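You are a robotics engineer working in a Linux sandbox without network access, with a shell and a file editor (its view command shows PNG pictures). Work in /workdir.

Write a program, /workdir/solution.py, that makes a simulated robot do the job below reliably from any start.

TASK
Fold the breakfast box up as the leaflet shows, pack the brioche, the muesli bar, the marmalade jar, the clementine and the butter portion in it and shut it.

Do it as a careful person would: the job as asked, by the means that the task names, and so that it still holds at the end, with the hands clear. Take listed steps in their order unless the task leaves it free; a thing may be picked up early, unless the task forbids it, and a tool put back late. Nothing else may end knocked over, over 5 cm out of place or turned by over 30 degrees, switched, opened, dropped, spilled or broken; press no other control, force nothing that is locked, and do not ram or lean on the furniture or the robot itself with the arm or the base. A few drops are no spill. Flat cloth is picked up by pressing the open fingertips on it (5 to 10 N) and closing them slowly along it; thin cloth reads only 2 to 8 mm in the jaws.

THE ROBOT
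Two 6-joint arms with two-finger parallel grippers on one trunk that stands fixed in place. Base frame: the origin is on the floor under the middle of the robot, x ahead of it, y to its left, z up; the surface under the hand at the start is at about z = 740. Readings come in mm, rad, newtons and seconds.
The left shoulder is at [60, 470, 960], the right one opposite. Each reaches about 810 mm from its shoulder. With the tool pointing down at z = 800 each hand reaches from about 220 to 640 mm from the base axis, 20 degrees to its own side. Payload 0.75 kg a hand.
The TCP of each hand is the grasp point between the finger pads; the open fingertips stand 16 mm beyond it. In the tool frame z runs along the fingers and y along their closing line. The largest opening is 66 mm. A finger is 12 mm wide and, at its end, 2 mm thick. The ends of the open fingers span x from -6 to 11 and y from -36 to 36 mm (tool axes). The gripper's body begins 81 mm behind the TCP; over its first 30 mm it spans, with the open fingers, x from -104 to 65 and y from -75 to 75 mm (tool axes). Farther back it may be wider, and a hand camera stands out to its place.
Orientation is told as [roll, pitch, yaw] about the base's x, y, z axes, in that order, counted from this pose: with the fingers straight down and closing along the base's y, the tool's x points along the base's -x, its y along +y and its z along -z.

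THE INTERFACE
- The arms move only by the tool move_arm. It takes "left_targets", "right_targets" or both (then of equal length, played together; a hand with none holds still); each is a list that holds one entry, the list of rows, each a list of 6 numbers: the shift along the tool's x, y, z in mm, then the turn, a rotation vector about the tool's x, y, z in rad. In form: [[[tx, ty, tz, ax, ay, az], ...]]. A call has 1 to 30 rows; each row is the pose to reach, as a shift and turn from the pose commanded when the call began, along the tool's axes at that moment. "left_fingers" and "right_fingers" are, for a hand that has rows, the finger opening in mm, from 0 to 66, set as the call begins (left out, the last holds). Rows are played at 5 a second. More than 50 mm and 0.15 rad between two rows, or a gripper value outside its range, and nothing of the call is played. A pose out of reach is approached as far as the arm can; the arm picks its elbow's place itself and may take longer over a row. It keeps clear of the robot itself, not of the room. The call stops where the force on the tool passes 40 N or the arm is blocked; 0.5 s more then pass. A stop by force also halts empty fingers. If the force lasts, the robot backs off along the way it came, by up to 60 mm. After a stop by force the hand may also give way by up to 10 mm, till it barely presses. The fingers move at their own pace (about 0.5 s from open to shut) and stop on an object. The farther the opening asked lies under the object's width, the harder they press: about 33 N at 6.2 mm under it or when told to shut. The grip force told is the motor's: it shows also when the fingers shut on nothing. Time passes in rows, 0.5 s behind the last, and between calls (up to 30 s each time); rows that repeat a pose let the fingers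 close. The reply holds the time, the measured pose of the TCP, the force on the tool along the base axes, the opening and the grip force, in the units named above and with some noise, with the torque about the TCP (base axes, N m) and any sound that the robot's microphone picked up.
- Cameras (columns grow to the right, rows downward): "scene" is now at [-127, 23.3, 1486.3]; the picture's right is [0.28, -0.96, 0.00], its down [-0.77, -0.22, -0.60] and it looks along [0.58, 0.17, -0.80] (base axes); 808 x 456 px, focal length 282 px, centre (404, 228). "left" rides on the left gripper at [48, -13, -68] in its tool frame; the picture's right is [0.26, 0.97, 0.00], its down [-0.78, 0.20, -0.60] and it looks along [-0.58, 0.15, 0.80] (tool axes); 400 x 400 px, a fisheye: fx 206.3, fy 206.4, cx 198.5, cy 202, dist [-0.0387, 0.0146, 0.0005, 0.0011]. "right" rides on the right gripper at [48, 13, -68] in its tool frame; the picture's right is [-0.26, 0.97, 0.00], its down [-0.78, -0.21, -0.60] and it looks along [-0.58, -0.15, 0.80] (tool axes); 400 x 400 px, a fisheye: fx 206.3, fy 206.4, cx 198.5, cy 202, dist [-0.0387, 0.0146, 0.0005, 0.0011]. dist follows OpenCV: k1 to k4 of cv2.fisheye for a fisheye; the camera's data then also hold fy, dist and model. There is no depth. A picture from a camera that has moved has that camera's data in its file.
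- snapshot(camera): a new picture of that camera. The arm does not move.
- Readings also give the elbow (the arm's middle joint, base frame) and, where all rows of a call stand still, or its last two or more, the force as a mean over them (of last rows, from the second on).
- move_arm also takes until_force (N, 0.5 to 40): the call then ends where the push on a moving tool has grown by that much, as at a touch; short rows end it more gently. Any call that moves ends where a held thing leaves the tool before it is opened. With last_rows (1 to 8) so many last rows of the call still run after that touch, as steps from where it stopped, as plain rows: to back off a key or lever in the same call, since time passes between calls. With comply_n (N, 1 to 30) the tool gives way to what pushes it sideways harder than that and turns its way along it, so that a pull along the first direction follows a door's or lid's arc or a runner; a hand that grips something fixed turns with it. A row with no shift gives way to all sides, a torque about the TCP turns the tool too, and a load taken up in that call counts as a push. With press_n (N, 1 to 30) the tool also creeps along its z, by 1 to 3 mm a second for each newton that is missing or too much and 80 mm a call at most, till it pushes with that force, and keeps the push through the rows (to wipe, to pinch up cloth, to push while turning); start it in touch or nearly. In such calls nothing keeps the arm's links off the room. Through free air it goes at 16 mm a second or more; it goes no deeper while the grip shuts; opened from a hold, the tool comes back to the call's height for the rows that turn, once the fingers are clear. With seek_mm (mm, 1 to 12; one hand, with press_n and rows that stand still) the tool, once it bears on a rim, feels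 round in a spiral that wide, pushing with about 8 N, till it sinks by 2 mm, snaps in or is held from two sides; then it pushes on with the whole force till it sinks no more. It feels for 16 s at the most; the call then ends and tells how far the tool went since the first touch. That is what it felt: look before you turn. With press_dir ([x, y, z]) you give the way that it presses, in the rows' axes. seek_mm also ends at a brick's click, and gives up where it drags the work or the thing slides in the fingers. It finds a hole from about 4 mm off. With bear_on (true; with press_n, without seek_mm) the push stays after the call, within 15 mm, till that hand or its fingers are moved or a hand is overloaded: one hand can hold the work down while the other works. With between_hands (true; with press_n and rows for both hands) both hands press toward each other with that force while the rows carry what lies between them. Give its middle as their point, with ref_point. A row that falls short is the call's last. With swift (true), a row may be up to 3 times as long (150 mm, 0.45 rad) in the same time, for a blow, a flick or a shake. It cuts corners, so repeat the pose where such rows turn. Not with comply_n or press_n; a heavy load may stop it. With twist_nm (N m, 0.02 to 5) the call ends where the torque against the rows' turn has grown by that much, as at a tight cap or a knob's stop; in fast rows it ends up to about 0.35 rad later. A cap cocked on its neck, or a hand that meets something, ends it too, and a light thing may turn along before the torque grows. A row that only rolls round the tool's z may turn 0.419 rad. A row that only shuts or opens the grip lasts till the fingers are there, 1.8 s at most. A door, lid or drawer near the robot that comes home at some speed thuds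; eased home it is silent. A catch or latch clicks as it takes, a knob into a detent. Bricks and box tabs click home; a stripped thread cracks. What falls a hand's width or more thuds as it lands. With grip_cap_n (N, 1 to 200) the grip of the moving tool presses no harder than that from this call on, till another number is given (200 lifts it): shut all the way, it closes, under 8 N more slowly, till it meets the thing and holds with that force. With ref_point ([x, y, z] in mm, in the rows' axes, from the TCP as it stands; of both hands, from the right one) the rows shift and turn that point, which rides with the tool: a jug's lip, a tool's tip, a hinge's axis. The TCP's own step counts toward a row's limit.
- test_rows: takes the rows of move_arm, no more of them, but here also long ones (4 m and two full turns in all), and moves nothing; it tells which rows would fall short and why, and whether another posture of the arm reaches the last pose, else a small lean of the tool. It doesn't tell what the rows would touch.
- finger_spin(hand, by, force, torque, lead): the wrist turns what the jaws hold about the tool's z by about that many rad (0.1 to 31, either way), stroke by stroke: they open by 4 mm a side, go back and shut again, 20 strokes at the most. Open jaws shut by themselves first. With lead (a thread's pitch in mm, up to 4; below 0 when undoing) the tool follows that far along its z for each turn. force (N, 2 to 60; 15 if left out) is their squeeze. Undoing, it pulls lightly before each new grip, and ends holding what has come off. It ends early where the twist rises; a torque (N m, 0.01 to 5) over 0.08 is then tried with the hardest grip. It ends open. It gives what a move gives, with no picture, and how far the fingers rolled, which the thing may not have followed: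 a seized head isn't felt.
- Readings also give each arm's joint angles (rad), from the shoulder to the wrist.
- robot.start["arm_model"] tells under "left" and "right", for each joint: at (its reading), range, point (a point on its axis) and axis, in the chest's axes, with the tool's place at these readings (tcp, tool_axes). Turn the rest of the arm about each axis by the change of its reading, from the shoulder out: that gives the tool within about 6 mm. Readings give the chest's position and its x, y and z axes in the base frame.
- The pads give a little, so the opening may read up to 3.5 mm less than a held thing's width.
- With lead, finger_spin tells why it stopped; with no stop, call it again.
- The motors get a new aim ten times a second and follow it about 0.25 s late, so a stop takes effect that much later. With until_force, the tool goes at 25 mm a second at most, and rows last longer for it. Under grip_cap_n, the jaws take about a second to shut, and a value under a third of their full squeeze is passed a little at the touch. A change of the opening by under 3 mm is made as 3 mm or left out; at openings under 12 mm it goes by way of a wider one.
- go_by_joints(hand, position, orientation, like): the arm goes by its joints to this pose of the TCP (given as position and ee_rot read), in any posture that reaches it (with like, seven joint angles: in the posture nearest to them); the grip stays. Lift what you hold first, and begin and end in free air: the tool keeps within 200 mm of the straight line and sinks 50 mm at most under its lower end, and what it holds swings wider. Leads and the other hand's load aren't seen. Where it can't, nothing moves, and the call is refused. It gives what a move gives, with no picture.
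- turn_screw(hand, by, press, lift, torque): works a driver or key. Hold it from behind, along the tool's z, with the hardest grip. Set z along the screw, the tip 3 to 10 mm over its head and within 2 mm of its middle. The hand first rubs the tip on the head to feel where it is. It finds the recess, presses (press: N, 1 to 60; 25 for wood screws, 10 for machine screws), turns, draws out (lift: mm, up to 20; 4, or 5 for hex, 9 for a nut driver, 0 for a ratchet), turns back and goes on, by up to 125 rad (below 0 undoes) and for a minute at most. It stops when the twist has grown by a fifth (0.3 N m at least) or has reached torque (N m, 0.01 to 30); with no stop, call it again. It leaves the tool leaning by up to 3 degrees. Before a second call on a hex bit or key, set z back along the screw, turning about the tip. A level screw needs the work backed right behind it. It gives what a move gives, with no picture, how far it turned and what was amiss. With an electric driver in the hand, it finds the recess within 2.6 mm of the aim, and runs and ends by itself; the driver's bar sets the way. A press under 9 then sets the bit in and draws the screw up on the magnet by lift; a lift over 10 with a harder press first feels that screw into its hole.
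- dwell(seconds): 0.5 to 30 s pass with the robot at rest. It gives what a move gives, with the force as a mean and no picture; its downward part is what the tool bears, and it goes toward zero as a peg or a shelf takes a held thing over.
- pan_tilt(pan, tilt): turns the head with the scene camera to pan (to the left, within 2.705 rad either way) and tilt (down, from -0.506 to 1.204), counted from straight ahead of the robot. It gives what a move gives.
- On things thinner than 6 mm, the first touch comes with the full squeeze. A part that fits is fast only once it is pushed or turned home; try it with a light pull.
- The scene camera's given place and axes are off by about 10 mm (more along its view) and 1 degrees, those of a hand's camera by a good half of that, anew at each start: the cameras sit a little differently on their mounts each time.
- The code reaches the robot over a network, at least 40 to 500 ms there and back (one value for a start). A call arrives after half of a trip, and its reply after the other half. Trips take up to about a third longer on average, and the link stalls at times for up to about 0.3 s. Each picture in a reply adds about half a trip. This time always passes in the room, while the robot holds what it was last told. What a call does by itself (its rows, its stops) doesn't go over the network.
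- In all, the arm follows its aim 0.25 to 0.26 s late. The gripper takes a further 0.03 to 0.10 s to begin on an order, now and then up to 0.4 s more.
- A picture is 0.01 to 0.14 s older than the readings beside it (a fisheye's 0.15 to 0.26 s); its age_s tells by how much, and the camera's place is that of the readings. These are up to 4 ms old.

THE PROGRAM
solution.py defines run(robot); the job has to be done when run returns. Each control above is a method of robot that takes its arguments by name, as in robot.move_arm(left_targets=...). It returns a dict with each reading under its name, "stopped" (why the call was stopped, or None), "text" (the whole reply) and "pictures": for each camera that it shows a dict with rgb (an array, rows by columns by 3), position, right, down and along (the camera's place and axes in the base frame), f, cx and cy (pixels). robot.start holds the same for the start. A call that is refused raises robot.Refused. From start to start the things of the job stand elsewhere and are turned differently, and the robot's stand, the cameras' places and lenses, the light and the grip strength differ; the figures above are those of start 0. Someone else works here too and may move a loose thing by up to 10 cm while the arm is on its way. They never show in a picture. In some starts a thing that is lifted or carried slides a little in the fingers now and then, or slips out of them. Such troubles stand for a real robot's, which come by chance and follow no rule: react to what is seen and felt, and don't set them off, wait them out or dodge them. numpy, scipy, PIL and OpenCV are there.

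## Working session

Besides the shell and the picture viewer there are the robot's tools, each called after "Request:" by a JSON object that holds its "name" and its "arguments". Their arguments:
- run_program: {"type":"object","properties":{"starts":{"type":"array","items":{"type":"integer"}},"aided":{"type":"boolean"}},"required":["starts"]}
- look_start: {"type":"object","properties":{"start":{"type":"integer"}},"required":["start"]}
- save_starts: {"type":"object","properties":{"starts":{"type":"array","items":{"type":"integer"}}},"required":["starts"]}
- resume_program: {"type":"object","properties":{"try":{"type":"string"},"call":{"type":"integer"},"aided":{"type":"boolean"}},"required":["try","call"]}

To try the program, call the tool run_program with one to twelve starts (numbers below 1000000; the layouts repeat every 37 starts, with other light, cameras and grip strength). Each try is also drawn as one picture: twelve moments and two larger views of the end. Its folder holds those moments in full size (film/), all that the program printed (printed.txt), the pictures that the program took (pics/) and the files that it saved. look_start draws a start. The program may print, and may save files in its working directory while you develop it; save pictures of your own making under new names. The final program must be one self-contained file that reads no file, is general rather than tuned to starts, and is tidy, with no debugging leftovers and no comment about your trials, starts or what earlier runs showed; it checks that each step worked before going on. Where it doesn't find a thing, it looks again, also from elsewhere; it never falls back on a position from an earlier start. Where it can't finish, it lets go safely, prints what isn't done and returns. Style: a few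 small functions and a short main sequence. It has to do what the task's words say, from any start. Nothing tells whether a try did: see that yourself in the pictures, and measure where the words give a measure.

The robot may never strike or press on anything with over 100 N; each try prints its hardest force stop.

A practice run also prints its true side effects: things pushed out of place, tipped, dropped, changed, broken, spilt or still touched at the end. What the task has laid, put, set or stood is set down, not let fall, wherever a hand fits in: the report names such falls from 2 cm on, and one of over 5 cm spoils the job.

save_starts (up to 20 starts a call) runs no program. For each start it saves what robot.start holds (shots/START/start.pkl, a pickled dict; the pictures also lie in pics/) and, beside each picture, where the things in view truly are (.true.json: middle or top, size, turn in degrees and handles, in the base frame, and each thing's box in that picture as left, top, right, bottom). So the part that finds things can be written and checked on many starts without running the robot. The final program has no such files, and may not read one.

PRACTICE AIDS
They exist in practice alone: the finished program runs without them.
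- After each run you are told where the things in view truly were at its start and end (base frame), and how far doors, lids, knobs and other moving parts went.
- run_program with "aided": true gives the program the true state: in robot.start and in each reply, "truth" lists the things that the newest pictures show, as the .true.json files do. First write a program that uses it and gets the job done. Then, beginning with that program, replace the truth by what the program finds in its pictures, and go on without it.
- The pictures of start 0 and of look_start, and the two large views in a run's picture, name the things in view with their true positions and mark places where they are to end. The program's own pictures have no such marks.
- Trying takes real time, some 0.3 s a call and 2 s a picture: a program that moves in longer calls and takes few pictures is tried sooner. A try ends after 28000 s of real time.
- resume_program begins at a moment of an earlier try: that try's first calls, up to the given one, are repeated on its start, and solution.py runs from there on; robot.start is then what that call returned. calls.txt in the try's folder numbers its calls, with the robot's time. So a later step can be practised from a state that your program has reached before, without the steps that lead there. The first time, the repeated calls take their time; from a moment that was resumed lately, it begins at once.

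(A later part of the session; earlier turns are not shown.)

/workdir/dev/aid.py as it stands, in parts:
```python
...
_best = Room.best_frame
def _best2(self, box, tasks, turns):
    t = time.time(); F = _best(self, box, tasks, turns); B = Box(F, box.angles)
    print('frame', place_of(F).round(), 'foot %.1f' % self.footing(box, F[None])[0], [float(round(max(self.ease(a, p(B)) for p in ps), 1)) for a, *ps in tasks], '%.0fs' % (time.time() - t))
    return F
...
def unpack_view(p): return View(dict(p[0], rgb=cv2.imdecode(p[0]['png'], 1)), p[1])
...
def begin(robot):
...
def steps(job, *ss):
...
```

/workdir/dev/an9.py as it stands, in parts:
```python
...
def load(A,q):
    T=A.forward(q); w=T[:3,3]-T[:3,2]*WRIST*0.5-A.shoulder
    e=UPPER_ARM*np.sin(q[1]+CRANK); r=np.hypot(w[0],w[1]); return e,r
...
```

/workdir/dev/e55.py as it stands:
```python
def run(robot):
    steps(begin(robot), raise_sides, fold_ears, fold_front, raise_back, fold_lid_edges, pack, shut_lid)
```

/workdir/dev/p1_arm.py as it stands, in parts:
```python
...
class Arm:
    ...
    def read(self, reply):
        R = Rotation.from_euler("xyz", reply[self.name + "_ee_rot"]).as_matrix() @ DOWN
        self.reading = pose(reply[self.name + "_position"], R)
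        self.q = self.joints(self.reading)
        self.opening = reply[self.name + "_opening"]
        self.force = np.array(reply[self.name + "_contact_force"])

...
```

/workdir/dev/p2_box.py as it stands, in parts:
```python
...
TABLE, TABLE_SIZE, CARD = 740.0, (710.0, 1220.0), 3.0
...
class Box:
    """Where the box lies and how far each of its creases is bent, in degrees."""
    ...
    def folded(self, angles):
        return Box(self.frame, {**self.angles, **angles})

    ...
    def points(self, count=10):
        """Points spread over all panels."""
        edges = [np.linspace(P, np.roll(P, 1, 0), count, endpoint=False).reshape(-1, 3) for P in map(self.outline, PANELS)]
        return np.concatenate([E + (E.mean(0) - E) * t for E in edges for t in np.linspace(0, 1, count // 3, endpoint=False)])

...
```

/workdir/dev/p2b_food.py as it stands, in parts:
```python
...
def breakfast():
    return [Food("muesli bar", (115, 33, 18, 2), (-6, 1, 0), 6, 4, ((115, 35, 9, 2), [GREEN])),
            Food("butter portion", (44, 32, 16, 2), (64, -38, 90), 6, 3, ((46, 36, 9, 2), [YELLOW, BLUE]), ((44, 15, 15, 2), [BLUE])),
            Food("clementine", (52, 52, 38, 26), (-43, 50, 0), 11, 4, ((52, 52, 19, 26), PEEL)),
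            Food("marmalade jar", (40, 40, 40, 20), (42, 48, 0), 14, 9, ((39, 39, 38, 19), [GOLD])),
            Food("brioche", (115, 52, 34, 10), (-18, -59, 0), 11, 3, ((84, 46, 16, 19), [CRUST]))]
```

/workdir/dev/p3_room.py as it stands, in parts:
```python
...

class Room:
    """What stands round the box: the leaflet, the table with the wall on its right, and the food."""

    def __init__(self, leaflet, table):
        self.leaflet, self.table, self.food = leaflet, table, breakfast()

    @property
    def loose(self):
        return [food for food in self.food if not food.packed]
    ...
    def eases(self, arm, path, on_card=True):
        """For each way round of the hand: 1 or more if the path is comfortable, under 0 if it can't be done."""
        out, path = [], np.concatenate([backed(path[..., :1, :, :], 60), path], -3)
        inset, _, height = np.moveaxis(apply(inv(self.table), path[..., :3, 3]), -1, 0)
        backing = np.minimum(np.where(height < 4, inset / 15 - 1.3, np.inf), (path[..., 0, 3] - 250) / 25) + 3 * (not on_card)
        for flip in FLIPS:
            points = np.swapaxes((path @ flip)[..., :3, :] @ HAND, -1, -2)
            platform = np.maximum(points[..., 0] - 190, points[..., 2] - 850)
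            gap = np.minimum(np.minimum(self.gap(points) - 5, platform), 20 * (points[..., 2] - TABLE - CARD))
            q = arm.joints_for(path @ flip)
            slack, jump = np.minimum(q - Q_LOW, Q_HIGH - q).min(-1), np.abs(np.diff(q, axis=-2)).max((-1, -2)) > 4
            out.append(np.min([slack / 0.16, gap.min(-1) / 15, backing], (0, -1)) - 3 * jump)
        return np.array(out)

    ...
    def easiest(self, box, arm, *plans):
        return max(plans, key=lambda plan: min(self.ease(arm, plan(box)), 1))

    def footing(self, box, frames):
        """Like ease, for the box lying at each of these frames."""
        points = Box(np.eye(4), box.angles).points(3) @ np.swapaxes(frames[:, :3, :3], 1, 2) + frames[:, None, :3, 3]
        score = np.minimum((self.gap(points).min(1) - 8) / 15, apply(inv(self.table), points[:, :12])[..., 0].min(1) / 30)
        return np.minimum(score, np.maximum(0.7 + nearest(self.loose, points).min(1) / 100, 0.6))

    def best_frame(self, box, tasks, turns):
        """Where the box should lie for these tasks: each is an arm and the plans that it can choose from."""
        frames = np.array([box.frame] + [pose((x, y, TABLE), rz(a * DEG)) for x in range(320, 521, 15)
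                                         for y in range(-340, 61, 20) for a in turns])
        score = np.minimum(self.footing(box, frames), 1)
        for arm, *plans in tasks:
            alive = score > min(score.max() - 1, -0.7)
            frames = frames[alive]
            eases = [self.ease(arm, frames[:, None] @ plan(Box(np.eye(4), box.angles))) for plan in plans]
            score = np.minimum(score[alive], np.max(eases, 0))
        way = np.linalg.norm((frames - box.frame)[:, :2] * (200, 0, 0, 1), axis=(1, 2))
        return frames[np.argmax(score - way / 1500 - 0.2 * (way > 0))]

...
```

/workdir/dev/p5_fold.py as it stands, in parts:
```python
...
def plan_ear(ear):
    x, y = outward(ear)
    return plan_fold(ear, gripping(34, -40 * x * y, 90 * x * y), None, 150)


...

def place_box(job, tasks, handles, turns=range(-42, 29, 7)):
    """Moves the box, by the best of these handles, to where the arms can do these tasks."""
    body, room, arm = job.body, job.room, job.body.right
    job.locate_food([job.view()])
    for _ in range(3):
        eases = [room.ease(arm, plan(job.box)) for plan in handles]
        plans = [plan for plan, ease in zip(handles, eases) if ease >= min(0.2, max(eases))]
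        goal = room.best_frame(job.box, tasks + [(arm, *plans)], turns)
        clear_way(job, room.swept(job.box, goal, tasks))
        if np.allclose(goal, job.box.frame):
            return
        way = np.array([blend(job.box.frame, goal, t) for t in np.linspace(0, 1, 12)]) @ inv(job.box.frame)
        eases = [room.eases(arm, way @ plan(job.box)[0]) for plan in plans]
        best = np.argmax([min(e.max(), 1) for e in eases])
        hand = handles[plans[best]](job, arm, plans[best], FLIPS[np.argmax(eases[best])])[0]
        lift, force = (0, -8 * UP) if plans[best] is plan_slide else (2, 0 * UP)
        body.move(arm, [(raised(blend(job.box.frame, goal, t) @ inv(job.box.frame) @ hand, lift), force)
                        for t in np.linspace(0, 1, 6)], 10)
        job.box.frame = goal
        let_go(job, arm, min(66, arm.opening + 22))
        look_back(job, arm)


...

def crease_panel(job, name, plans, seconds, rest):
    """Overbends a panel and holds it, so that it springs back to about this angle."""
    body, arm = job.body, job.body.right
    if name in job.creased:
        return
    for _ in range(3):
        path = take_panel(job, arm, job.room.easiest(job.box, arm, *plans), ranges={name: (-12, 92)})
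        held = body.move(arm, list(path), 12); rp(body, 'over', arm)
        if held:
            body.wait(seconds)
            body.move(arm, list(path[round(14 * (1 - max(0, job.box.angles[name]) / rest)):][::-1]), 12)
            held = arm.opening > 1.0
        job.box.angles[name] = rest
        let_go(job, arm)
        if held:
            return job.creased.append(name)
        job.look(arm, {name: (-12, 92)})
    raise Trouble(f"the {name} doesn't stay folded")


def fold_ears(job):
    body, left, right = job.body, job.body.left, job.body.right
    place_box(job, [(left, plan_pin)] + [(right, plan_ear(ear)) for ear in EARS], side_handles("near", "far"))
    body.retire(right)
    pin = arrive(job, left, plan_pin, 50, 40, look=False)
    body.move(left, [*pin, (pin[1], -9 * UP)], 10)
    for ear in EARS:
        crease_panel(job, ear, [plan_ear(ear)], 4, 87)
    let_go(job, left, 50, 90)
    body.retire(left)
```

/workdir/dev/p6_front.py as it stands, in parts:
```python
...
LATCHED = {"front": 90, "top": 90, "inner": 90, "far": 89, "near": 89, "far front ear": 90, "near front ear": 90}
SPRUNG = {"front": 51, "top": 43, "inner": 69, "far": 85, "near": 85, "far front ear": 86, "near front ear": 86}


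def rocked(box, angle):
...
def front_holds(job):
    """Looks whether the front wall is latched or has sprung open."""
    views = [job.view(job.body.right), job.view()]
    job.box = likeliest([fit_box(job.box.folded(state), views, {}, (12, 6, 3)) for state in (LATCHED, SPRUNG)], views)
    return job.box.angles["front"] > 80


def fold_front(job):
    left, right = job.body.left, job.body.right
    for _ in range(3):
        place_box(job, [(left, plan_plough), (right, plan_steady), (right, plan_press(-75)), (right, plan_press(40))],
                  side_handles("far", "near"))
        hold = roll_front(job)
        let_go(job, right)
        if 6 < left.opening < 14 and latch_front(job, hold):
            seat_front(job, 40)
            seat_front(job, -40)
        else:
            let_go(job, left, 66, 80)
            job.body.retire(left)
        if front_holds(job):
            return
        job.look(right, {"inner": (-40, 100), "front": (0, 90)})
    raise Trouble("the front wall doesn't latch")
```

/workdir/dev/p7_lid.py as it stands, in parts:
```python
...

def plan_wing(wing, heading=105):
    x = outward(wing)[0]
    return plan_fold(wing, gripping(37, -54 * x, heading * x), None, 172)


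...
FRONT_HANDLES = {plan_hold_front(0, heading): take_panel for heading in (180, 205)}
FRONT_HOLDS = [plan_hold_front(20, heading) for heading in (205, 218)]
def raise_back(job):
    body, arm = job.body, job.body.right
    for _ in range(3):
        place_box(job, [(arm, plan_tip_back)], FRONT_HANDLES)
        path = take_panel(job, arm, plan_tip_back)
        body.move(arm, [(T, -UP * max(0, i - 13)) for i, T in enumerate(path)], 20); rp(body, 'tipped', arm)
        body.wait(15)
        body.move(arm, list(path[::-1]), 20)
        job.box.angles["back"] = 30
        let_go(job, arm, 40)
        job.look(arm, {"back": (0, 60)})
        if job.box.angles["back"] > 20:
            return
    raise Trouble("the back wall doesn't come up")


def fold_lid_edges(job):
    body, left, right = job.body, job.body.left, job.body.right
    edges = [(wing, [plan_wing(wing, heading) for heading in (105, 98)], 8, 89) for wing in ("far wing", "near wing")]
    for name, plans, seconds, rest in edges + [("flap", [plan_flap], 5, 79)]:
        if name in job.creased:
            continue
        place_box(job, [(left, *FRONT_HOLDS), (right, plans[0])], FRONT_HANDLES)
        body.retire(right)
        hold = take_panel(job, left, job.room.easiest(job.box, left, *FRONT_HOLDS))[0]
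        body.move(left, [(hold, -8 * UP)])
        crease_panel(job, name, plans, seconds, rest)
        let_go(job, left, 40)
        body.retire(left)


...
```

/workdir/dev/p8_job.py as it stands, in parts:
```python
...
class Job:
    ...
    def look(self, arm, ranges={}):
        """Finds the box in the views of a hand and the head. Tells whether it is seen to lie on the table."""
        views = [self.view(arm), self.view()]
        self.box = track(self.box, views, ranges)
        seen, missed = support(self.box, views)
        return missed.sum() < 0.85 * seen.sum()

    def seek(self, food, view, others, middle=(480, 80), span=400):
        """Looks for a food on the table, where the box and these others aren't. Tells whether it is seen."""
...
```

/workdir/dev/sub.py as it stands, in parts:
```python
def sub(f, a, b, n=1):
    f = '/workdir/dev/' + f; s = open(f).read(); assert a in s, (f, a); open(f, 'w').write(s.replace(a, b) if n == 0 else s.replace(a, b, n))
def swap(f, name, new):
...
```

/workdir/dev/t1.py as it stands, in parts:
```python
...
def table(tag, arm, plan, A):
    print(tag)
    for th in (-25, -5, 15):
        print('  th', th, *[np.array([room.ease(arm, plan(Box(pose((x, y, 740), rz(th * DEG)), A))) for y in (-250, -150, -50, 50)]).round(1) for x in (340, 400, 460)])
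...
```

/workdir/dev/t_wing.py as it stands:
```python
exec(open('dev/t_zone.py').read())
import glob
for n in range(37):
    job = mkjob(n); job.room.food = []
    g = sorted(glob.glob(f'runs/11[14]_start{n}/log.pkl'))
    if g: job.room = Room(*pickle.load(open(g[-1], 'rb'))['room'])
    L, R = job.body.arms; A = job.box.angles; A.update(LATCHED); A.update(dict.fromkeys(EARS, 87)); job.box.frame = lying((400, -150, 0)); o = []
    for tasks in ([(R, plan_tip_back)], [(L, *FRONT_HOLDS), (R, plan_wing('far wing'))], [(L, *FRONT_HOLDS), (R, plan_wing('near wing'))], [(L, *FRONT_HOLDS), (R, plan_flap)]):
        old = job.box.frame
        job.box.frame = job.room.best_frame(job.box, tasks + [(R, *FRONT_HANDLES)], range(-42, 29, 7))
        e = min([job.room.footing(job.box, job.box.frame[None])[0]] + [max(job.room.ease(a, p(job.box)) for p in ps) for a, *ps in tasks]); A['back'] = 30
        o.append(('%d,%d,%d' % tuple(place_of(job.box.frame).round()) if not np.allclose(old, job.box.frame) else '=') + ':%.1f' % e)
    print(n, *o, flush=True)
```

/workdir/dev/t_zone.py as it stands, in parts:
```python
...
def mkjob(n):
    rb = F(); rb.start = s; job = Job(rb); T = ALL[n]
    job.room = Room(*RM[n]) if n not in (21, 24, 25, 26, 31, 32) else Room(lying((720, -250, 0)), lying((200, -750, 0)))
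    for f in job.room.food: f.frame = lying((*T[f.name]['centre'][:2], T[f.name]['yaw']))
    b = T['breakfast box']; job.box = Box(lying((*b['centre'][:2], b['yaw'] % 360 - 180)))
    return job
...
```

Request:
{"name": "resume_program", "arguments": {"try": "119_start27", "call": 345}}

```text
start 27: the program ran to its end; ended at 769 s after 3 calls; force stops 0; side effects: bb box right side is still touched; picture: runs/120_start27/film.png
truly, at the start (base frame, mm): breakfast box middle [444.0, -135.0, 741.0], turned 151.0 degrees; brioche middle [430.0, 244.0, 757.0], turned 165.0 degrees; breakfast box inside top [444.0, -136.0, 743.0], turned 151.0 degrees; muesli bar middle [661.0, 137.0, 749.0], turned 161.0 degrees; marmalade jar middle [343.0, 110.0, 760.0], turned 3.0 degrees; clementine middle [560.0, 228.0, 759.0], turned 159.0 degrees; butter portion middle [452.0, 152.0, 748.0], turned -124.0 degrees; breakfast box right side middle [330.0, -71.0, 741.0], turned to 0.0 degrees (shut 90.0, open 0.0); breakfast box right back ear middle [271.0, -178.0, 741.0], turned to 0.0 degrees (shut 90.0, open 0.0); breakfast box right front ear middle [390.0, 36.0, 741.0], turned to -0.0 degrees (shut 90.0, open 0.0); breakfast box back wall middle [383.0, -245.0, 741.0], turned to -0.0 degrees (shut 90.0, open 0.0); breakfast box right lid wing middle [218.0, -294.0, 741.0], turned to 0.0 degrees (shut 90.0, open 0.0); breakfast box front wall middle [506.0, -25.0, 741.0], turned to -0.0 degrees (shut 90.0, open 0.0); breakfast box wall top middle [522.0, 3.0, 741.0], turned to -0.0 degrees (shut 90.0, open 0.0); breakfast box lid middle [324.0, -350.0, 741.0], turned to 0.0 degrees (shut 90.0, open 0.0); breakfast box inner wall middle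 [537.0, 31.0, 741.0], turned to -0.0 degrees (shut 90.0, open 0.0)
truly, at the end (base frame, mm): breakfast box middle [440.0, -175.0, 759.0], turned 157.0 degrees; brioche middle [430.0, 244.0, 757.0], turned 165.0 degrees; breakfast box inside top [440.0, -177.0, 760.0], turned 157.0 degrees; marmalade jar middle [343.0, 110.0, 760.0], turned 3.0 degrees; clementine middle [560.0, 228.0, 759.0], turned 159.0 degrees; butter portion middle [452.0, 152.0, 748.0], turned -124.0 degrees; breakfast box right back ear middle [328.0, -232.0, 804.0], turned to 85.2 degrees (shut 90.0, open 0.0); breakfast box inner wall middle [513.0, 0.0, 759.0], turned to -0.0 degrees (shut 90.0, open 0.0); breakfast box right side middle [339.0, -133.0, 796.0], turned to 68.1 degrees (shut 90.0, open 0.0); breakfast box wall top middle [501.0, -29.0, 759.0], turned to -0.2 degrees (shut 90.0, open 0.0); breakfast box front wall middle [489.0, -59.0, 759.0], turned to 0.3 degrees (shut 90.0, open 0.0); breakfast box right front ear middle [402.0, -56.0, 804.0], turned to 86.2 degrees (shut 90.0, open 0.0); breakfast box back wall middle [392.0, -291.0, 758.0], turned to -0.9 degrees (shut 90.0, open 0.0); breakfast box left front ear middle [550.0, -117.0, 785.0], turned to 84.6 degrees (shut 90.0, open 0.0); breakfast box right lid wing middle [234.0, -360.0, 767.0], turned to 0.3 degrees (shut 90.0, open 0.0); breakfast box left back ear middle [477.0, -294.0, 784.0], turned to 85.9 degrees (shut 90.0, open 0.0)
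truly, parts that move: breakfast box right side turns from 90 (shut) to 0 (open) degrees: 0 at the start, -0.1 to 146.1 on the way, 68.1 at the end; breakfast box right back ear turns from 90 (shut) to 0 (open) degrees: 0 at the start, -23.3 to 149.5 on the way, 85.2 at the end; breakfast box right front ear turns from 90 (shut) to 0 (open) degrees: -0 at the start, -24.1 to 149.6 on the way, 86.2 at the end; breakfast box back wall turns from 90 (shut) to 0 (open) degrees: -0 at the start, -0.9 to 0.3 on the way, -0.9 at the end; breakfast box right lid wing turns from 90 (shut) to 0 (open) degrees: 0 at the start, 0 to 0.3 on the way, 0.3 at the end; breakfast box front wall turns from 90 (shut) to 0 (open) degrees: -0 at the start, -0.8 to 0.9 on the way, 0.3 at the end; breakfast box wall top turns from 90 (shut) to 0 (open) degrees: -0 at the start, -0.2 to 1.2 on the way, -0.2 at the end; breakfast box lid turns from 90 (shut) to 0 (open) degrees: 0 at the start, -0.3 to 0.1 on the way, -0.3 at the end
time_s: 768.4
left_position: [458.2, 43.7, 788.3]
left_ee_rot: [-0.801, -0.03, -0.309]
left_contact_force: [-6.0, 4.1, 2.0]
left_torque: [0.01, 0.11, -0.19]
left_opening: 0.0
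left_finger_force: 25.6
left_joint angles: [0.583, 0.922, 0.0, 1.239, 0.981, 0.972, -0.323]
left_elbow: [290.0, 319.0, 1094.0]
right_position: [302.9, -198.9, 834.7]
right_ee_rot: [-0.293, -0.405, 1.204]
right_contact_force: [4.1, 4.0, -3.7]
right_torque: [-0.14, 0.08, -0.07]
right_opening: 1.8
right_finger_force: 33.2
right_joint angles: [0.939, 0.12, 0.0, 2.381, -0.805, 0.253, 0.539]
right_elbow: [116.1, -393.0, 1250.9]
left joints allow a turn about the tool's z of: [2.618, -3.316]
chest position: [0.0, -0.1, 960.0]
chest axes: [[1.0, 0.0, 0.0], [0.0, 1.0, 0.0], [0.0, 0.0, 1.0]]
head pan, tilt: [-0.099, 0.85]
```

```bash
cd /workdir; cat > /tmp/v.py <<'E'
import cv2, numpy as np, glob, sys
d = sys.argv[1]; ims = []
for f in sorted(glob.glob(f'/workdir/runs/{d}/pics/*.png'))[-3:]:
    im = cv2.imread(f)
    if 'scene' in f: im = cv2.resize(im[130:380, 290:590], (600, 500), interpolation=cv2.INTER_CUBIC)
    else: im = cv2.resize(im, (500, 500))
    ims.append(im)
cv2.imwrite('/tmp/o.png', np.hstack(ims))
E
cp /tmp/v.py dev/v.py; python dev/v.py 120_start27
```

```text
(no output)
```

View /tmp/o.png

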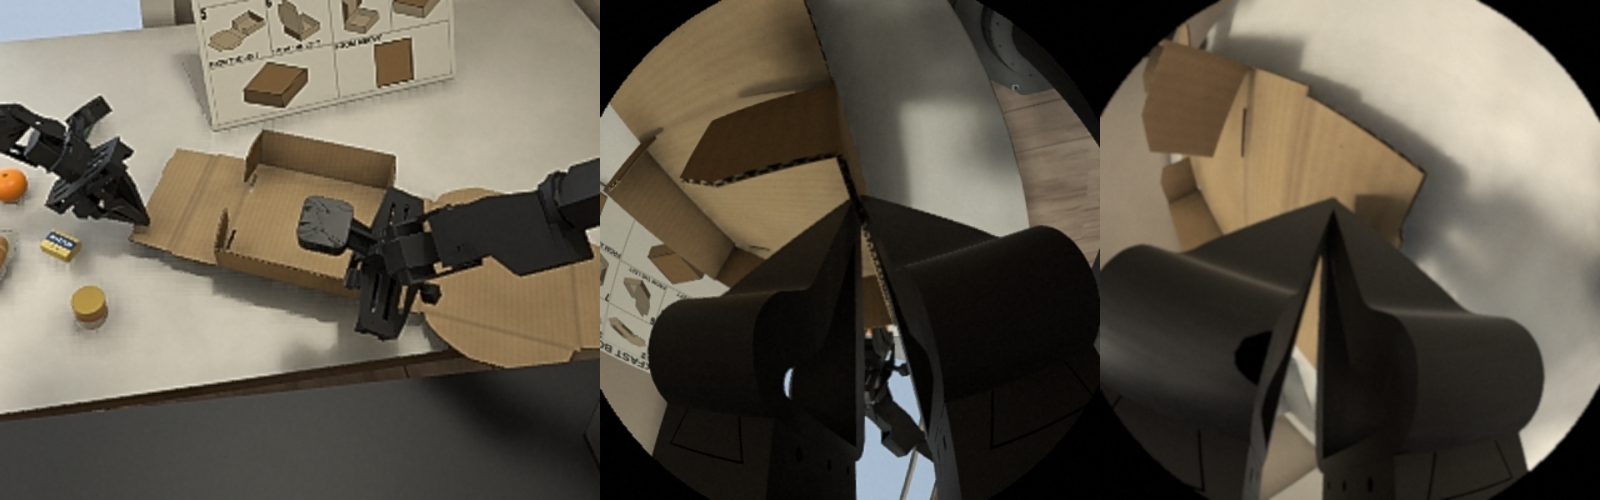

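```bash
cd /workdir; cat > /tmp/ed.py <<'E'
import sys; sys.path.insert(0,'/workdir/dev')
from sub import *
sub('p6_front.py','''"near front ear": 86}
''','''"near front ear": 86}
UNFOLDED = {**SPRUNG, "front": 0, "top": 0, "inner": 0}
''')
sub('p6_front.py','in (LATCHED, SPRUNG)]','in (LATCHED, SPRUNG, UNFOLDED)]')
sub('p6_front.py','is latched or has sprung open','is latched, has sprung open or was missed')
sub('p6_front.py','{"inner": (-40, 100), "front": (0, 90)}','{"near": (50, 95), "inner": (-40, 100), "front": (0, 90)}')
sub('p3_room.py','''            platform = np.maximum(points[..., 0] - 190, points[..., 2] - 850)
            gap = np.minimum(np.minimum(self.gap(points) - 5, platform), 20''','''            gap = np.minimum(np.minimum(self.gap(points) - 5, platform_gap(points)), 20''')
sub('p3_room.py','''class Room:''','''def platform_gap(points):
    """How far points lie from the robot's own platform, which overhangs the table."""
    return np.maximum(points[..., 0] - 190, points[..., 2] - 850)


class Room:''')
sub('p3_room.py','''        score = np.minimum((self.gap(points).min(1) - 8) / 15, apply''','''        gap = np.minimum(self.gap(points) - 8, np.where(points[..., 2] > TABLE + 8, platform_gap(points), np.inf))
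        score = np.minimum(gap.min(1) / 15, apply''')
sub('p7_lid.py','''        place_box(job, [(arm, plan_tip_back)], FRONT_HANDLES)''','''        place_box(job, [(arm, plan_tip_back), (arm, lambda box: plan_wing("near wing")(box.folded({"back": 30})))], FRONT_HANDLES)''')
sub('p7_lid.py','''    edges = [(wing, [plan_wing(wing, heading) for heading in (105, 98)], 8, 89) for wing in ("far wing", "near wing")]
    for name, plans, seconds, rest in edges + [("flap", [plan_flap], 5, 79)]:''','''    wings = [(wing, plan_wing(wing), 8, 89) for wing in ("near wing", "far wing")]
    for name, plan, seconds, rest in wings + [("flap", plan_flap, 5, 79)]:''')
sub('p7_lid.py','(right, plans[0])','(right, plan)')
sub('p7_lid.py','crease_panel(job, name, plans,','crease_panel(job, name, plan,')
sub('p7_lid.py','def plan_wing(wing, heading=105):','def plan_wing(wing):')
sub('p7_lid.py','heading * x), None, 172','105 * x), None, 172')
sub('p5_fold.py','def crease_panel(job, name, plans,','def crease_panel(job, name, plan,')
sub('p5_fold.py','job.room.easiest(job.box, arm, *plans), ranges','plan, ranges')
sub('p5_fold.py','[plan_ear(ear)], 4','plan_ear(ear), 4')
sub('t_wing.py',"[(R, plan_tip_back)], [(L, *FRONT_HOLDS), (R, plan_wing('far wing'))], [(L, *FRONT_HOLDS), (R, plan_wing('near wing'))]","[(R, plan_tip_back), (R, lambda box: plan_wing('near wing')(box.folded({'back': 30})))], [(L, *FRONT_HOLDS), (R, plan_wing('near wing'))], [(L, *FRONT_HOLDS), (R, plan_wing('far wing'))]")
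sub('t_wing.py',"runs/11[14]_","runs/1[01][0-9]_")
sub('t_wing.py',"print(n, *o,","print(n, len(g), *o,")
E
python /tmp/ed.py; ./mk dev/e55.py;  python dev/off.py dev/t_wing.py | grep -v '395,-140,7:1.2 =:1.2 =:1.2 =:1.2'
cat > dev/e59.py <<'E'
def redo(job):
    print('holds', front_holds(job), job.box.angles['front'])
    job.look(job.body.right, {"near": (50, 95), "inner": (-40, 100), "front": (0, 90)})
def run(robot):
    steps(begin(robot), redo, fold_front, raise_back, fold_lid_edges)
E
./res 119_start27:raise_back dev/e59.py
```

```text
0 1 395,-160,7:1.4 395,-140,7:1.2 395,-140,0:1.5 =:1.6
1 4 395,-160,7:1.4 395,-140,7:1.2 395,-140,0:1.5 =:1.5
2 3 395,-160,7:1.4 395,-140,7:1.2 395,-140,0:1.5 =:1.6
3 2 395,-160,7:1.4 395,-140,7:1.2 395,-140,0:1.5 =:1.6
4 1 395,-160,7:1.4 395,-140,7:1.2 395,-140,0:1.5 =:1.2
5 5 395,-160,7:1.4 395,-140,7:1.2 395,-140,0:1.5 =:1.6
6 1 350,-280,14:0.9 365,-140,14:1.2 350,-160,7:1.0 =:1.0
7 5 395,-160,7:1.2 395,-140,7:1.2 410,-140,0:1.1 =:1.4
8 1 395,-160,7:1.4 395,-140,7:1.2 395,-140,0:1.5 =:1.6
9 3 365,-280,7:0.2 365,-140,14:1.0 365,-140,0:1.1 =:1.7
10 2 365,-260,7:0.2 365,-160,7:0.2 365,-160,0:1.0 =:1.0
11 1 395,-140,7:1.4 =:1.2 380,-140,0:1.0 395,-120,-7:1.4
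12 1 395,-120,7:1.0 =:1.0 395,-120,0:1.7 395,-80,0:1.1
13 1 395,-160,7:1.4 395,-140,7:1.2 395,-140,0:1.5 =:1.6
14 2 395,-160,7:1.4 395,-140,7:1.2 395,-140,0:1.5 =:1.6
15 1 395,-160,7:1.4 395,-140,7:1.2 395,-140,0:1.5 =:1.6
16 1 395,-100,7:1.4 =:1.4 395,-100,0:1.4 395,-80,-7:1.6
17 1 395,-160,7:1.4 395,-140,7:1.2 395,-140,0:1.5 =:1.6
18 2 320,-20,14:0.1 365,-20,14:1.2 440,-120,-21:0.8 440,-120,-14:1.3
19 1 395,-160,7:1.4 395,-140,7:1.2 395,-140,0:1.5 =:1.6
20 1 395,-160,7:1.4 395,-140,7:1.2 395,-140,0:1.5 =:1.6
21 1 395,-160,7:1.4 395,-140,7:1.2 395,-140,0:1.5 =:1.6
22 1 395,-160,7:1.4 395,-140,7:1.2 395,-140,0:1.5 =:1.6
23 1 335,-60,14:0.7 365,-60,14:1.2 365,-60,0:1.3 =:1.9
24 1 395,-160,7:1.3 395,-140,7:1.2 395,-140,0:1.1 395,-120,0:1.2
25 1 395,-160,7:1.1 395,-140,7:1.2 395,-140,0:1.5 =:1.6
26 1 395,-100,7:1.4 =:1.4 395,-100,0:1.8 380,-80,0:1.0
27 1 395,-160,7:1.4 395,-140,7:1.2 395,-140,0:1.5 =:1.6
28 1 395,-160,7:1.4 395,-140,7:1.2 395,-140,0:1.5 =:1.0
29 1 395,-160,7:1.4 395,-140,7:1.2 395,-140,0:1.5 =:1.6
30 1 395,-160,7:1.4 395,-140,7:1.2 395,-140,0:1.5 =:1.6
31 1 395,-100,7:1.4 =:1.4 395,-100,0:1.8 395,-80,-7:1.6
32 1 395,-160,7:1.4 395,-140,7:1.2 395,-140,0:1.5 =:1.6
33 1 395,-160,7:1.4 395,-140,7:1.2 395,-140,0:1.5 395,-120,0:1.9
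34 1 395,-160,7:1.4 395,-140,7:1.2 395,-140,0:1.5 =:1.6
35 1 395,-160,7:1.4 395,-140,7:1.2 395,-140,0:1.5 =:1.6
36 1 395,-160,7:1.3 395,-140,7:1.2 395,-140,0:1.5 =:1.6
resume 119_start27 call 361
```

```bash
cd /workdir; cat > /tmp/ed.py <<'E'
import sys; sys.path.insert(0,'/workdir/dev')
from sub import *
sub('p7_lid.py','''[(arm, plan_tip_back), (arm, lambda box: plan_wing("near wing")(box.folded({"back": 30})))], FRONT_HANDLES)''','''[(arm, plan_tip_back)], FRONT_HANDLES, later={"back": 15})''')
sub('p5_fold.py','turns=range(-42, 29, 7)):','turns=range(-42, 29, 7), later={}):')
sub('p5_fold.py','to where the arms can do these tasks.','to where the arms can do these tasks and later folds have room.')
sub('p5_fold.py','[(arm, *plans)], turns)','[(arm, *plans)], turns, later)')
sub('p3_room.py','tasks, turns):','tasks, turns, later):')
sub('p3_room.py','score = np.minimum(self.footing(box, frames), 1)','score = np.minimum(self.footing(box, frames), self.footing(box.folded(later), frames)).clip(None, 1)')
sub('aid.py','def _best2(self, box, tasks, turns):','def _best2(self, box, tasks, *a):')
sub('aid.py','_best(self, box, tasks, turns)','_best(self, box, tasks, *a)')
sub('t_wing.py',", (R, lambda box: plan_wing('near wing')(box.folded({'back': 30})))]","]")
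sub('t_wing.py',"range(-42, 29, 7))","range(-42, 29, 7), {'back': max(15, A['back'])})")
E
python /tmp/ed.py; ./mk dev/e55.py;  python dev/off.py dev/t_wing.py | grep -E ':(0|-)'
./res 119_start27:raise_back dev/e59.py
```

```text
6 1 =:0.9 395,-140,7:1.1 395,-140,0:1.1 =:1.6
10 2 365,-180,0:1.2 365,-160,7:0.2 365,-160,0:1.0 =:1.0
18 2 350,-120,0:0.9 365,-20,14:1.2 440,-120,-21:0.8 440,-120,-14:1.3
resume 119_start27 call 361
```

Request:
{"name": "resume_program", "arguments": {"try": "119_start27", "call": 361, "aided": true}}

```text
start 27: the program ran to its end; ended at 1229 s after 180 calls; force stops 0; side effects: none; picture: runs/121_start27/film.png
truly, at the start (base frame, mm): breakfast box middle [444.0, -135.0, 741.0], turned 151.0 degrees; brioche middle [430.0, 244.0, 757.0], turned 165.0 degrees; breakfast box inside top [444.0, -136.0, 743.0], turned 151.0 degrees; muesli bar middle [661.0, 137.0, 749.0], turned 161.0 degrees; marmalade jar middle [343.0, 110.0, 760.0], turned 3.0 degrees; clementine middle [560.0, 228.0, 759.0], turned 159.0 degrees; butter portion middle [452.0, 152.0, 748.0], turned -124.0 degrees; breakfast box right side middle [330.0, -71.0, 741.0], turned to 0.0 degrees (shut 90.0, open 0.0); breakfast box right back ear middle [271.0, -178.0, 741.0], turned to 0.0 degrees (shut 90.0, open 0.0); breakfast box right front ear middle [390.0, 36.0, 741.0], turned to -0.0 degrees (shut 90.0, open 0.0); breakfast box back wall middle [383.0, -245.0, 741.0], turned to -0.0 degrees (shut 90.0, open 0.0); breakfast box right lid wing middle [218.0, -294.0, 741.0], turned to 0.0 degrees (shut 90.0, open 0.0); breakfast box front wall middle [506.0, -25.0, 741.0], turned to -0.0 degrees (shut 90.0, open 0.0); breakfast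 box wall top middle [522.0, 3.0, 741.0], turned to -0.0 degrees (shut 90.0, open 0.0); breakfast box lid middle [324.0, -350.0, 741.0], turned to 0.0 degrees (shut 90.0, open 0.0); breakfast box inner wall middle [537.0, 31.0, 741.0], turned to -0.0 degrees (shut 90.0, open 0.0)
truly, at the end (base frame, mm): breakfast box middle [467.0, -126.0, 741.0], turned 173.0 degrees; brioche middle [430.0, 244.0, 757.0], turned 165.0 degrees; breakfast box inside top [466.0, -128.0, 743.0], turned 173.0 degrees; muesli bar middle [661.0, 137.0, 749.0], turned 161.0 degrees; marmalade jar middle [343.0, 110.0, 760.0], turned 3.0 degrees; clementine middle [560.0, 228.0, 759.0], turned 159.0 degrees; butter portion middle [452.0, 152.0, 748.0], turned -124.0 degrees; breakfast box lid flap middle [430.0, -424.0, 882.0], turned to 78.4 degrees (shut 90.0, open 0.0); breakfast box lid middle [439.0, -352.0, 814.0], turned to -0.8 degrees (shut 90.0, open 0.0); breakfast box right lid wing middle [344.0, -332.0, 836.0], turned to 89.7 degrees (shut 90.0, open 0.0); breakfast box left lid wing middle [536.0, -356.0, 836.0], turned to 89.9 degrees (shut 90.0, open 0.0); breakfast box back wall middle [452.0, -247.0, 756.0], turned to 29.5 degrees (shut 90.0, open 0.0); breakfast box right back ear middle [383.0, -212.0, 771.0], turned to 85.7 degrees (shut 90.0, open 0.0); breakfast box left back ear middle [527.0, -229.0, 771.0], turned to 86.3 degrees (shut 90.0, open 0.0); breakfast box right side middle [366.0, -114.0, 771.0], turned to 89.7 degrees (shut 90.0, open 0.0); breakfast box left side middle [568.0, -139.0, 771.0], turned to 89.7 degrees (shut 90.0, open 0.0)
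truly, parts that move: breakfast box right side turns from 90 (shut) to 0 (open) degrees: 0 at the start, 0 to 89.7 on the way, 89.7 at the end; breakfast box right back ear turns from 90 (shut) to 0 (open) degrees: 0 at the start, 0 to 89.5 on the way, 85.7 at the end; breakfast box right front ear turns from 90 (shut) to 0 (open) degrees: -0 at the start, -0 to 106.8 on the way, 89.6 at the end; breakfast box back wall turns from 90 (shut) to 0 (open) degrees: -0 at the start, -1.3 to 88.7 on the way, 29.5 at the end; breakfast box right lid wing turns from 90 (shut) to 0 (open) degrees: 0 at the start, 0 to 150.9 on the way, 89.7 at the end; breakfast box front wall turns from 90 (shut) to 0 (open) degrees: -0 at the start, -2.3 to 91.3 on the way, 89.6 at the end; breakfast box wall top turns from 90 (shut) to 0 (open) degrees: -0 at the start, -0.8 to 94 on the way, 83.2 at the end; breakfast box lid turns from 90 (shut) to 0 (open) degrees: 0 at the start, -10.9 to 1.8 on the way, -0.8 at the end
```

```bash
cd /workdir; ./sec 121_start27 redo end 130 | grep -vE '^(bear|  food|full)' | head -70
```

```text
== redo 361 t=809
holds False 0
  look 367 box[461, -163] -20 nearBE=85 near=68 nearFE=87 farBE=86 far=82 
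== fold_front 367 t=812
frame [ 455. -180.  -21.] foot 1.3 [1.1, 0.7, 1.0, 2.7, 2.4] 1s
  look 373 box[461, -163] -20 farFE=85 
  look 380 box[453, -175] -21 
frame [ 454. -178.  -21.] foot 1.3 [1.1, 0.7, 0.9, 2.7, 2.3] 1s
  look 385 box[453, -175] -21 
0 out [13. 95.] in [13. 95.] o0 e [ 1. -0. -4.] F [-1.6  0.2 -0.7] box [-1.  2.] f79 t7 i6 fnan fFE87 n86 nFE88
62 out [23. 48.] in [-34.  71.] o62 e [ 6. -2. -2.] F [-3.4 -3.1 -7.8] box [1. 8.] f91 t51 i29 fnan fFE99 n85 nFE107
50 out [ 8. 31.] in [-41.  39.] o50 e [ -1.   7. -11.] F [1.1 0.4 0.4] box [2. 5.] f88 t45 i84 fnan fFE89 n86 nFE89
40 out [ 4. 27.] in [-37.  27.] o40 e [-4.  9. -8.] F [ 0.5 -1.4 -2.3] box [-0.  3.] f89 t45 i98 fnan fFE89 n86 nFE89
28 out [ 4. 31.] in [-24.  28.] o28 e [-2.  3.  0.] F [-0.4 -1.8 -6.9] box [4. 8.] f89 t46 i108 fnan fFE90 n86 nFE90
  look 408 box[456, -181] -23 nearFE=90 inner=120 front=90 top=59 farFE=90 near=88 far=88 
soft out [ 2. 29.] in [-7. 29.] o9 e [-1. -1.  5.] F [-0.5 -1.  -2.8] box [-3.  1.] f90 t59 i120 f88 fFEnan n88 nFE90
borne out [-6. 61.] in [-12.  60.] o29 e [-4.  2. -3.] F [  0.8  -0.4 -28.2] box [-2.  1.] f90 t80 i101 f89 fFEnan n89 nFE90 heard
o13 out [ 3. 32.] in [-10.  32.] o13 e [-2. -3.  8.] F [-0.3 -0.4 -2. ] box [-2.  1.] f90 t89 i91 f89 fFEnan n89 nFE90
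out out [10. 99.] in [-14. 100.] o24 e [-0. -1.  5.] F [-0.9 -1.5 -3.8] box [-2.  1.] f90 t90 i90 f89 fFEnan n89 nFE90
gone out [-7. 60.] in [-12.  58.] o29 e [-5.  2. -4.] F [  1.   -0.4 -28.2] box [-2. -0.] f90 t92 i88 f90 fFEnan n90 nFE90
  look 424 box[459, -181] -22 top=91 inner=88 near=90 far=90 
seated out [-3. 60.] in [-10.  59.] o29 e [-5.  2. -4.] F [  0.7  -0.3 -26.6] box [-0.  0.] f90 t93 i88 f90 fFEnan n90 nFE90
  look 436 box[459, -181] -22 
seated out [-4. 59.] in [-11.  58.] o29 e [-5.  1. -4.] F [  0.6   0.  -25.4] box [-0. -1.] f90 t94 i86 f90 fFEnan n90 nFE90
== raise_back 447 t=978
frame [ 460. -184.  -22.] foot 2.2 [1.4, 2.2] 1s
  look 453 box[459, -181] -22 
tipped e[1 1 2] F[-1 -1 17] o9 box[420, -277, 838] -22 t88 inner=89 back=88 farBE=90 nearBE=90 
  look 462 box[459, -182] -23 top=88 inner=91 farBE=86 nearBE=86 back=31 
== fold_lid_edges 462 t=1022
frame [ 470. -140.   -7.] foot 1.9 [1.1, 1.0, 2.0] 1s
  look 468 box[459, -182] -23 
  look 475 box[468, -137] -7 top=86 inner=93 
frame [ 470. -140.   -7.] foot 1.9 [1.1, 0.9, 2.0] 1s
  look 481 box[468, -137] -7 
  look 488 box[468, -134] -7 lid=-2 
over e[-4  1 -2] F[-8 -1  0] o5 box[468, -133] -7 nearW=151 flap=-24 lid=-11 
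frame [ 471. -138.   -7.] foot 1.9 [1.1, 1.0, 1.9] 1s
  look 503 box[468, -134] -7 flap=-4  ERR [0.3 1.  0.2] {'flap': (0, -4)}
  look 511 box[467, -130] -7 inner=95 lid=-2  ERR [ 0.4 -0.7  0.1] {'flap': (0, -4)}
over e[ 2 -3 -1] F[3 1 1] o6 box[466, -130] -7 t1 farW=151 flap=-18 lid=-10 nearW=90 
frame [ 469. -134.   -7.] foot 1.9 [1.2, 3.0, 1.9] 1s
  look 526 box[467, -129] -7 top=84 flap=-4  ERR [-0.   0.7 -0.2] {'flap': (0, -4)}
  look 533 box[467, -127] -7 lid=-2  ERR [ 0.2 -0.8 -0.3] {'flap': (0, -4)}
over e[0 0 0] F[-4 -2  1] o2 box[467, -126] -7 flap=134 farW=90 
```

```bash
cd /workdir; ./sec 114_start19 pack end 170 | grep -vE '^(  food|  look|frame)' | sed -E 's/ e\[.*//' | head -50; for n in 7 28 30 32 33 34 35; do echo $n; ./sec 119_start$n pack shut 170 | grep -E '^(set|  !!)' | sed -E 's/ g[0-9.]+ e\[.*//; s/set hand\[[^]]*\] //; s/ +/ /g' | cut -c1-50 | tr '\n' ';'; done
```

```text
== pack 474 t=1329
clementine left 2.86 [623. 244.   0.] [344. -95. -84.] tilt 12
grip hand[  4.   1. -15.] box[275. 354.  19.] yaw-8 tilt1 g4.1
set hand[  5.  -1. -15.] box[-43.  47.  23.] yaw89 tilt1 g3.9
butter portion left 1.20 [440. 162. -88.] [280.  60.  90.] tilt 0
grip hand[-0. -1. -3.] box[ 78. 295.   8.] yaw86 tilt0 g3.7
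set hand[-0.  0. -3.] box[-87. 208.   8.] yaw84 tilt0 g3.8
butter portion right 3.19 [287.  59.  90.] [ 459. -169.  -84.] tilt 0
grip hand[ 6. -0. -6.] box[-87. 205.   8.] yaw83 tilt0 g5.0
set hand[ 7. -0. -7.] box[ 69. -36.  12.] yaw89 tilt0 g4.5
marmalade jar left 1.15 [585. 166.   0.] [ 280.   60. -150.] tilt 6
grip hand[  2.   0. -13.] box[225. 281.  20.] yaw65 tilt0 g7.4
set hand[  1.   0. -13.] box[-88. 210.  20.] yaw-85 tilt1 g7.9
marmalade jar right 3.13 [281.  62.   0.] [428. -86.   6.] tilt 0
grip hand[  1.  -1. -10.] box[-85. 210.  20.] yaw-85 tilt0 g6.0
set hand[  2.   1. -11.] box[48. 47. 24.] yaw-79 tilt0 g6.1
brioche left 1.20 [493. 262.  38.] [300.  60. -90.] tilt 0
grip hand[-1.  1. -8.] box[144. 387.  17.] yaw32 tilt0 g2.5
set hand[-1. -0. -8.] box[-68. 207.  17.] yaw84 tilt0 g2.3
brioche right 3.01 [304.  64.  90.] [ 380. -199.    6.] tilt 7
grip hand[  2.   1. -12.] box[-66. 206.  17.] yaw84 tilt0 g4.0
set hand[ -0.   1. -13.] box[-18. -59.  21.] yaw-0 tilt0 g3.8
muesli bar left 1.01 [567.  81.   4.] [280.  60. -90.] tilt 24
grip hand[-7. 60. -3.] box[209. 261.   9.] yaw-1 tilt0 g1.6
set hand[-7. 60. -3.] box[209. 261.   9.] yaw-1 tilt0 g1.6
muesli bar left 1.15 [570. 144.   1.] [280.  60.  90.] tilt 6
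grip hand[ 2.  1. -8.] box[208. 260.   9.] yaw-1 tilt0 g4.1
set hand[ 2. -0. -8.] box[-88. 212.   9.] yaw87 tilt0 g3.5
muesli bar right 2.84 [283.  68. -87.] [ 385. -138.    6.] tilt 0
grip hand[-3. -3. -8.] box[-88. 212.   9.] yaw87 tilt0 g2.5
set hand[ 83. 210.  -6.] box[-87. 212.   9.] yaw87 tilt0 g10.3
muesli bar right 2.85 [284.  68. -88.] [ 385. -138.    6.] tilt 0
grip hand[-4. -1. -8.] box[-88. 212.   9.] yaw86 tilt0 g4.3
set hand[-3.  0. -9.] box[-2. -2. 15.] yaw1 tilt6 g4.2
== shut_lid 689 t=2034
pushed
tuck
down
entered
home
lid 88 92
7
 !! stopped in row 4 (right hand): the held thing ;box[-113. 334. 8.] yaw-78 tilt0;box[-45. 197. 8.] yaw1 tilt0;box[-46. 196. 8.] yaw1 tilt0;box[ 68. -38. 12.] yaw-90 tilt0;box[-126. 244. 9.] yaw-89 tilt0;box[-5. -1. 15.] yaw1 tilt5;box[-101. 243. 17.] yaw-89 tilt0;box[-22. -59. 22.] yaw0 tilt1;box[-127. 241. 20.] yaw86 tilt1;box[-44. 48. 24.] yaw86 tilt1;box[-64. 203. 20.] yaw15 tilt0;box[41. 45. 23.] yaw15 tilt1;28
box[43. 46. 23.] yaw-8 tilt0;box[-102. 245. 19.] yaw49 tilt2;box[-44. 46. 22.] yaw49 tilt1;box[-124. 243. 10.] yaw-90 tilt1;box[ 64. -37. 11.] yaw-90 tilt1;box[-140. 242. 10.] yaw89 tilt0;box[-10. -4. 12.] yaw-0 tilt0;box[-104. 239. 19.] yaw-88 tilt1;box[-20. -61. 20.] yaw-4 tilt0;30
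box[-39. 50. 24.] yaw21 tilt1;box[ 64. -40. 15.] yaw89 tilt0;box[-12. -59. 27.] yaw-1 tilt2;box[-125. 246. 9.] yaw-88 tilt0;box[-7. -1. 17.] yaw-1 tilt1;box[-88. 223. 20.] yaw-19 tilt0;box[41. 46. 27.] yaw-20 tilt0;32
box[ 65. -41. 11.] yaw-89 tilt0;box[-17. -60. 20.] yaw1 tilt1;box[-143. 244. 9.] yaw-90 tilt0;box[-9. 2. 13.] yaw0 tilt0;box[-143. 250. 19.] yaw57 tilt0;box[-43. 48. 22.] yaw26 tilt2;box[-80. 225. 20.] yaw59 tilt0;box[41. 46. 24.] yaw28 tilt0;33
box[-12. -63. 26.] yaw-0 tilt10;box[-139. 245. 9.] yaw-89 tilt0;box[ 62. -42. 11.] yaw-90 tilt1;box[-82. 227. 9.] yaw31 tilt1;box[-2. 1. 13.] yaw1 tilt1;box[-123. 245. 20.] yaw4 tilt1;box[40. 45. 23.] yaw-27 tilt1;box[-140. 241. 20.] yaw89 tilt1;box[-41. 45. 23.] yaw-62 tilt1;34
box[ 68. -43. 11.] yaw89 tilt0;box[-128. 242. 9.] yaw83 tilt0;box[-2. 2. 12.] yaw0 tilt0;box[-107. 239. 20.] yaw-14 tilt0;box[41. 47. 23.] yaw-37 tilt1;box[-127. 240. 17.] yaw83 tilt0;box[-18. -59. 20.] yaw-1 tilt0;box[-110. 237. 19.] yaw-87 tilt1;box[-43. 49. 22.] yaw-79 tilt1;35
box[ 68. -39. 12.] yaw89 tilt1;box[-42. 51. 22.] yaw-8 tilt1;box[-104. 214. 10.] yaw54 tilt1;box[-8. -2. 12.] yaw-1 tilt0;box[-104. 215. 17.] yaw83 tilt0;box[-18. -62. 21.] yaw0 tilt0;box[-62. 210. 21.] yaw35 tilt1;box[42. 49. 23.] yaw42 tilt0;
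```

```bash
cd /workdir; sed -i 's/(115, 33, 18, 2), (-6, 1, 0)/(115, 33, 18, 2), (-10, 1, 0)/; s/(64, -38, 90)/(64, -40, 90)/' dev/p2b_food.py; ./mk dev/e55.py; cat > dev/t_in.py <<'E'
exec(open('dev/t_zone.py').read())
import glob
for f in sorted(glob.glob('runs/11[149]_*/log.pkl')):
    d = pickle.load(open(f, 'rb'))
    if 'shut_lid' not in d['marks']: continue
    m = d['marks']['shut_lid']; e = [e for e in d['log'] if e['n'] > m['n']][0]
    job = mkjob(0); job.room = Room(*d['room']); job.box = Box(*e['got']); v = unpack_view(e['views'][1]); o = []
    for food in job.room.food: food.frame = m['food'][food.name][0]
    for food in job.room.food:
        got = []; globals()['dbg_food'] = lambda job, food, view, frame, c: got.append((c, frame)); was = food.frame
        for food.fell_in in (True, False):
            job.seek(food, v, [x for x in job.room.food if x is not food]); food.frame = was
        o.append('%s %.2f/%3.0f %.2f' % (food.name[:3], got[0][0], np.linalg.norm((got[0][1] - was)[:2, 3]), got[1][0]))
    print(f[5:-8].ljust(12), ' | '.join(o), flush=True)
E
python dev/off.py dev/t_in.py
```

```text
111_start10  mue 0.39/  3 0.00 | but 0.01/484 0.01 | cle 0.61/  9 0.02 | mar 0.20/  7 0.01 | bri 0.53/124 0.25
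111_start12  mue 0.40/  5 0.00 | but 0.21/ 13 0.00 | cle 0.78/  8 0.01 | mar 0.10/137 0.01 | bri 0.39/ 18 0.10
111_start15  mue 0.41/  7 0.00 | but 0.05/564 0.05 | cle 0.53/  5 0.00 | mar 0.13/ 10 0.01 | bri 0.53/121 0.26
111_start17  mue 0.42/  3 0.00 | but 0.01/564 0.01 | cle 0.56/  7 0.03 | mar 0.10/  7 0.03 | bri 0.57/123 0.20
111_start2   mue 0.36/  4 0.00 | but 0.00/286 0.00 | cle 0.61/  5 0.01 | mar 0.15/  6 0.00 | bri 0.59/121 0.16
111_start3   mue 0.46/  3 0.00 | but 0.01/285 0.01 | cle 0.58/  9 0.03 | mar 0.23/  5 0.01 | bri 0.54/124 0.25
114_start19  mue 0.31/ 10 0.00 | but 0.08/ 13 0.00 | cle 0.60/  6 0.03 | mar 0.17/ 13 0.07 | bri 0.56/134 0.30
114_start20  mue 0.38/  3 0.00 | but 0.00/332 0.00 | cle 0.72/  7 0.01 | mar 0.16/ 74 0.10 | bri 0.57/134 0.27
114_start21  mue 0.35/  3 0.00 | but 0.00/253 0.00 | cle 0.50/  3 0.00 | mar 0.00/466 0.00 | bri 0.52/122 0.17
114_start22  mue 0.39/  4 0.00 | but 0.07/311 0.07 | cle 0.50/  6 0.02 | mar 0.15/  6 0.01 | bri 0.58/137 0.27
114_start23  mue 0.36/  2 0.00 | but 0.13/  7 0.03 | cle 0.75/  5 0.00 | mar 0.30/  8 0.00 | bri 0.44/ 18 0.26
114_start25  mue 0.33/  2 0.00 | but 0.01/576 0.01 | cle 0.62/  7 0.03 | mar 0.23/  7 0.01 | bri 0.59/122 0.12
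114_start26  mue 0.38/  3 0.00 | but 0.17/ 10 0.02 | cle 0.74/  8 0.01 | mar 0.10/ 43 0.03 | bri 0.46/ 25 0.15
114_start9   mue 0.34/  4 0.00 | but 0.11/530 0.11 | cle 0.57/  7 0.00 | mar 0.04/116 0.00 | bri 0.50/122 0.21
119_start28  mue 0.15/  2 0.00 | but 0.12/ 11 0.00 | cle 0.55/  8 0.05 | mar 0.15/ 22 0.02 | bri 0.65/136 0.36
119_start30  mue 0.49/  5 0.00 | but 0.14/529 0.14 | cle 0.55/  6 0.00 | mar 0.28/  7 0.03 | bri 0.55/122 0.18
119_start32  mue 0.36/  2 0.00 | but 0.08/518 0.08 | cle 0.54/  3 0.00 | mar 0.05/284 0.05 | bri 0.56/123 0.31
119_start33  mue 0.42/  6 0.00 | but 0.11/ 18 0.01 | cle 0.62/ 11 0.01 | mar 0.41/ 14 0.16 | bri 0.43/ 21 0.24
119_start34  mue 0.44/  8 0.00 | but 0.12/ 14 0.01 | cle 0.63/  6 0.00 | mar 0.28/  7 0.01 | bri 0.52/123 0.15
119_start35  mue 0.07/  3 0.00 | but 0.04/ 15 0.00 | cle 0.16/ 90 0.00 | mar 0.12/  6 0.04 | bri 0.57/138 0.26
119_start7   mue 0.38/  4 0.00 | but 0.05/243 0.05 | cle 0.49/  7 0.00 | mar 0.43/  7 0.02 | bri 0.60/122 0.22
```

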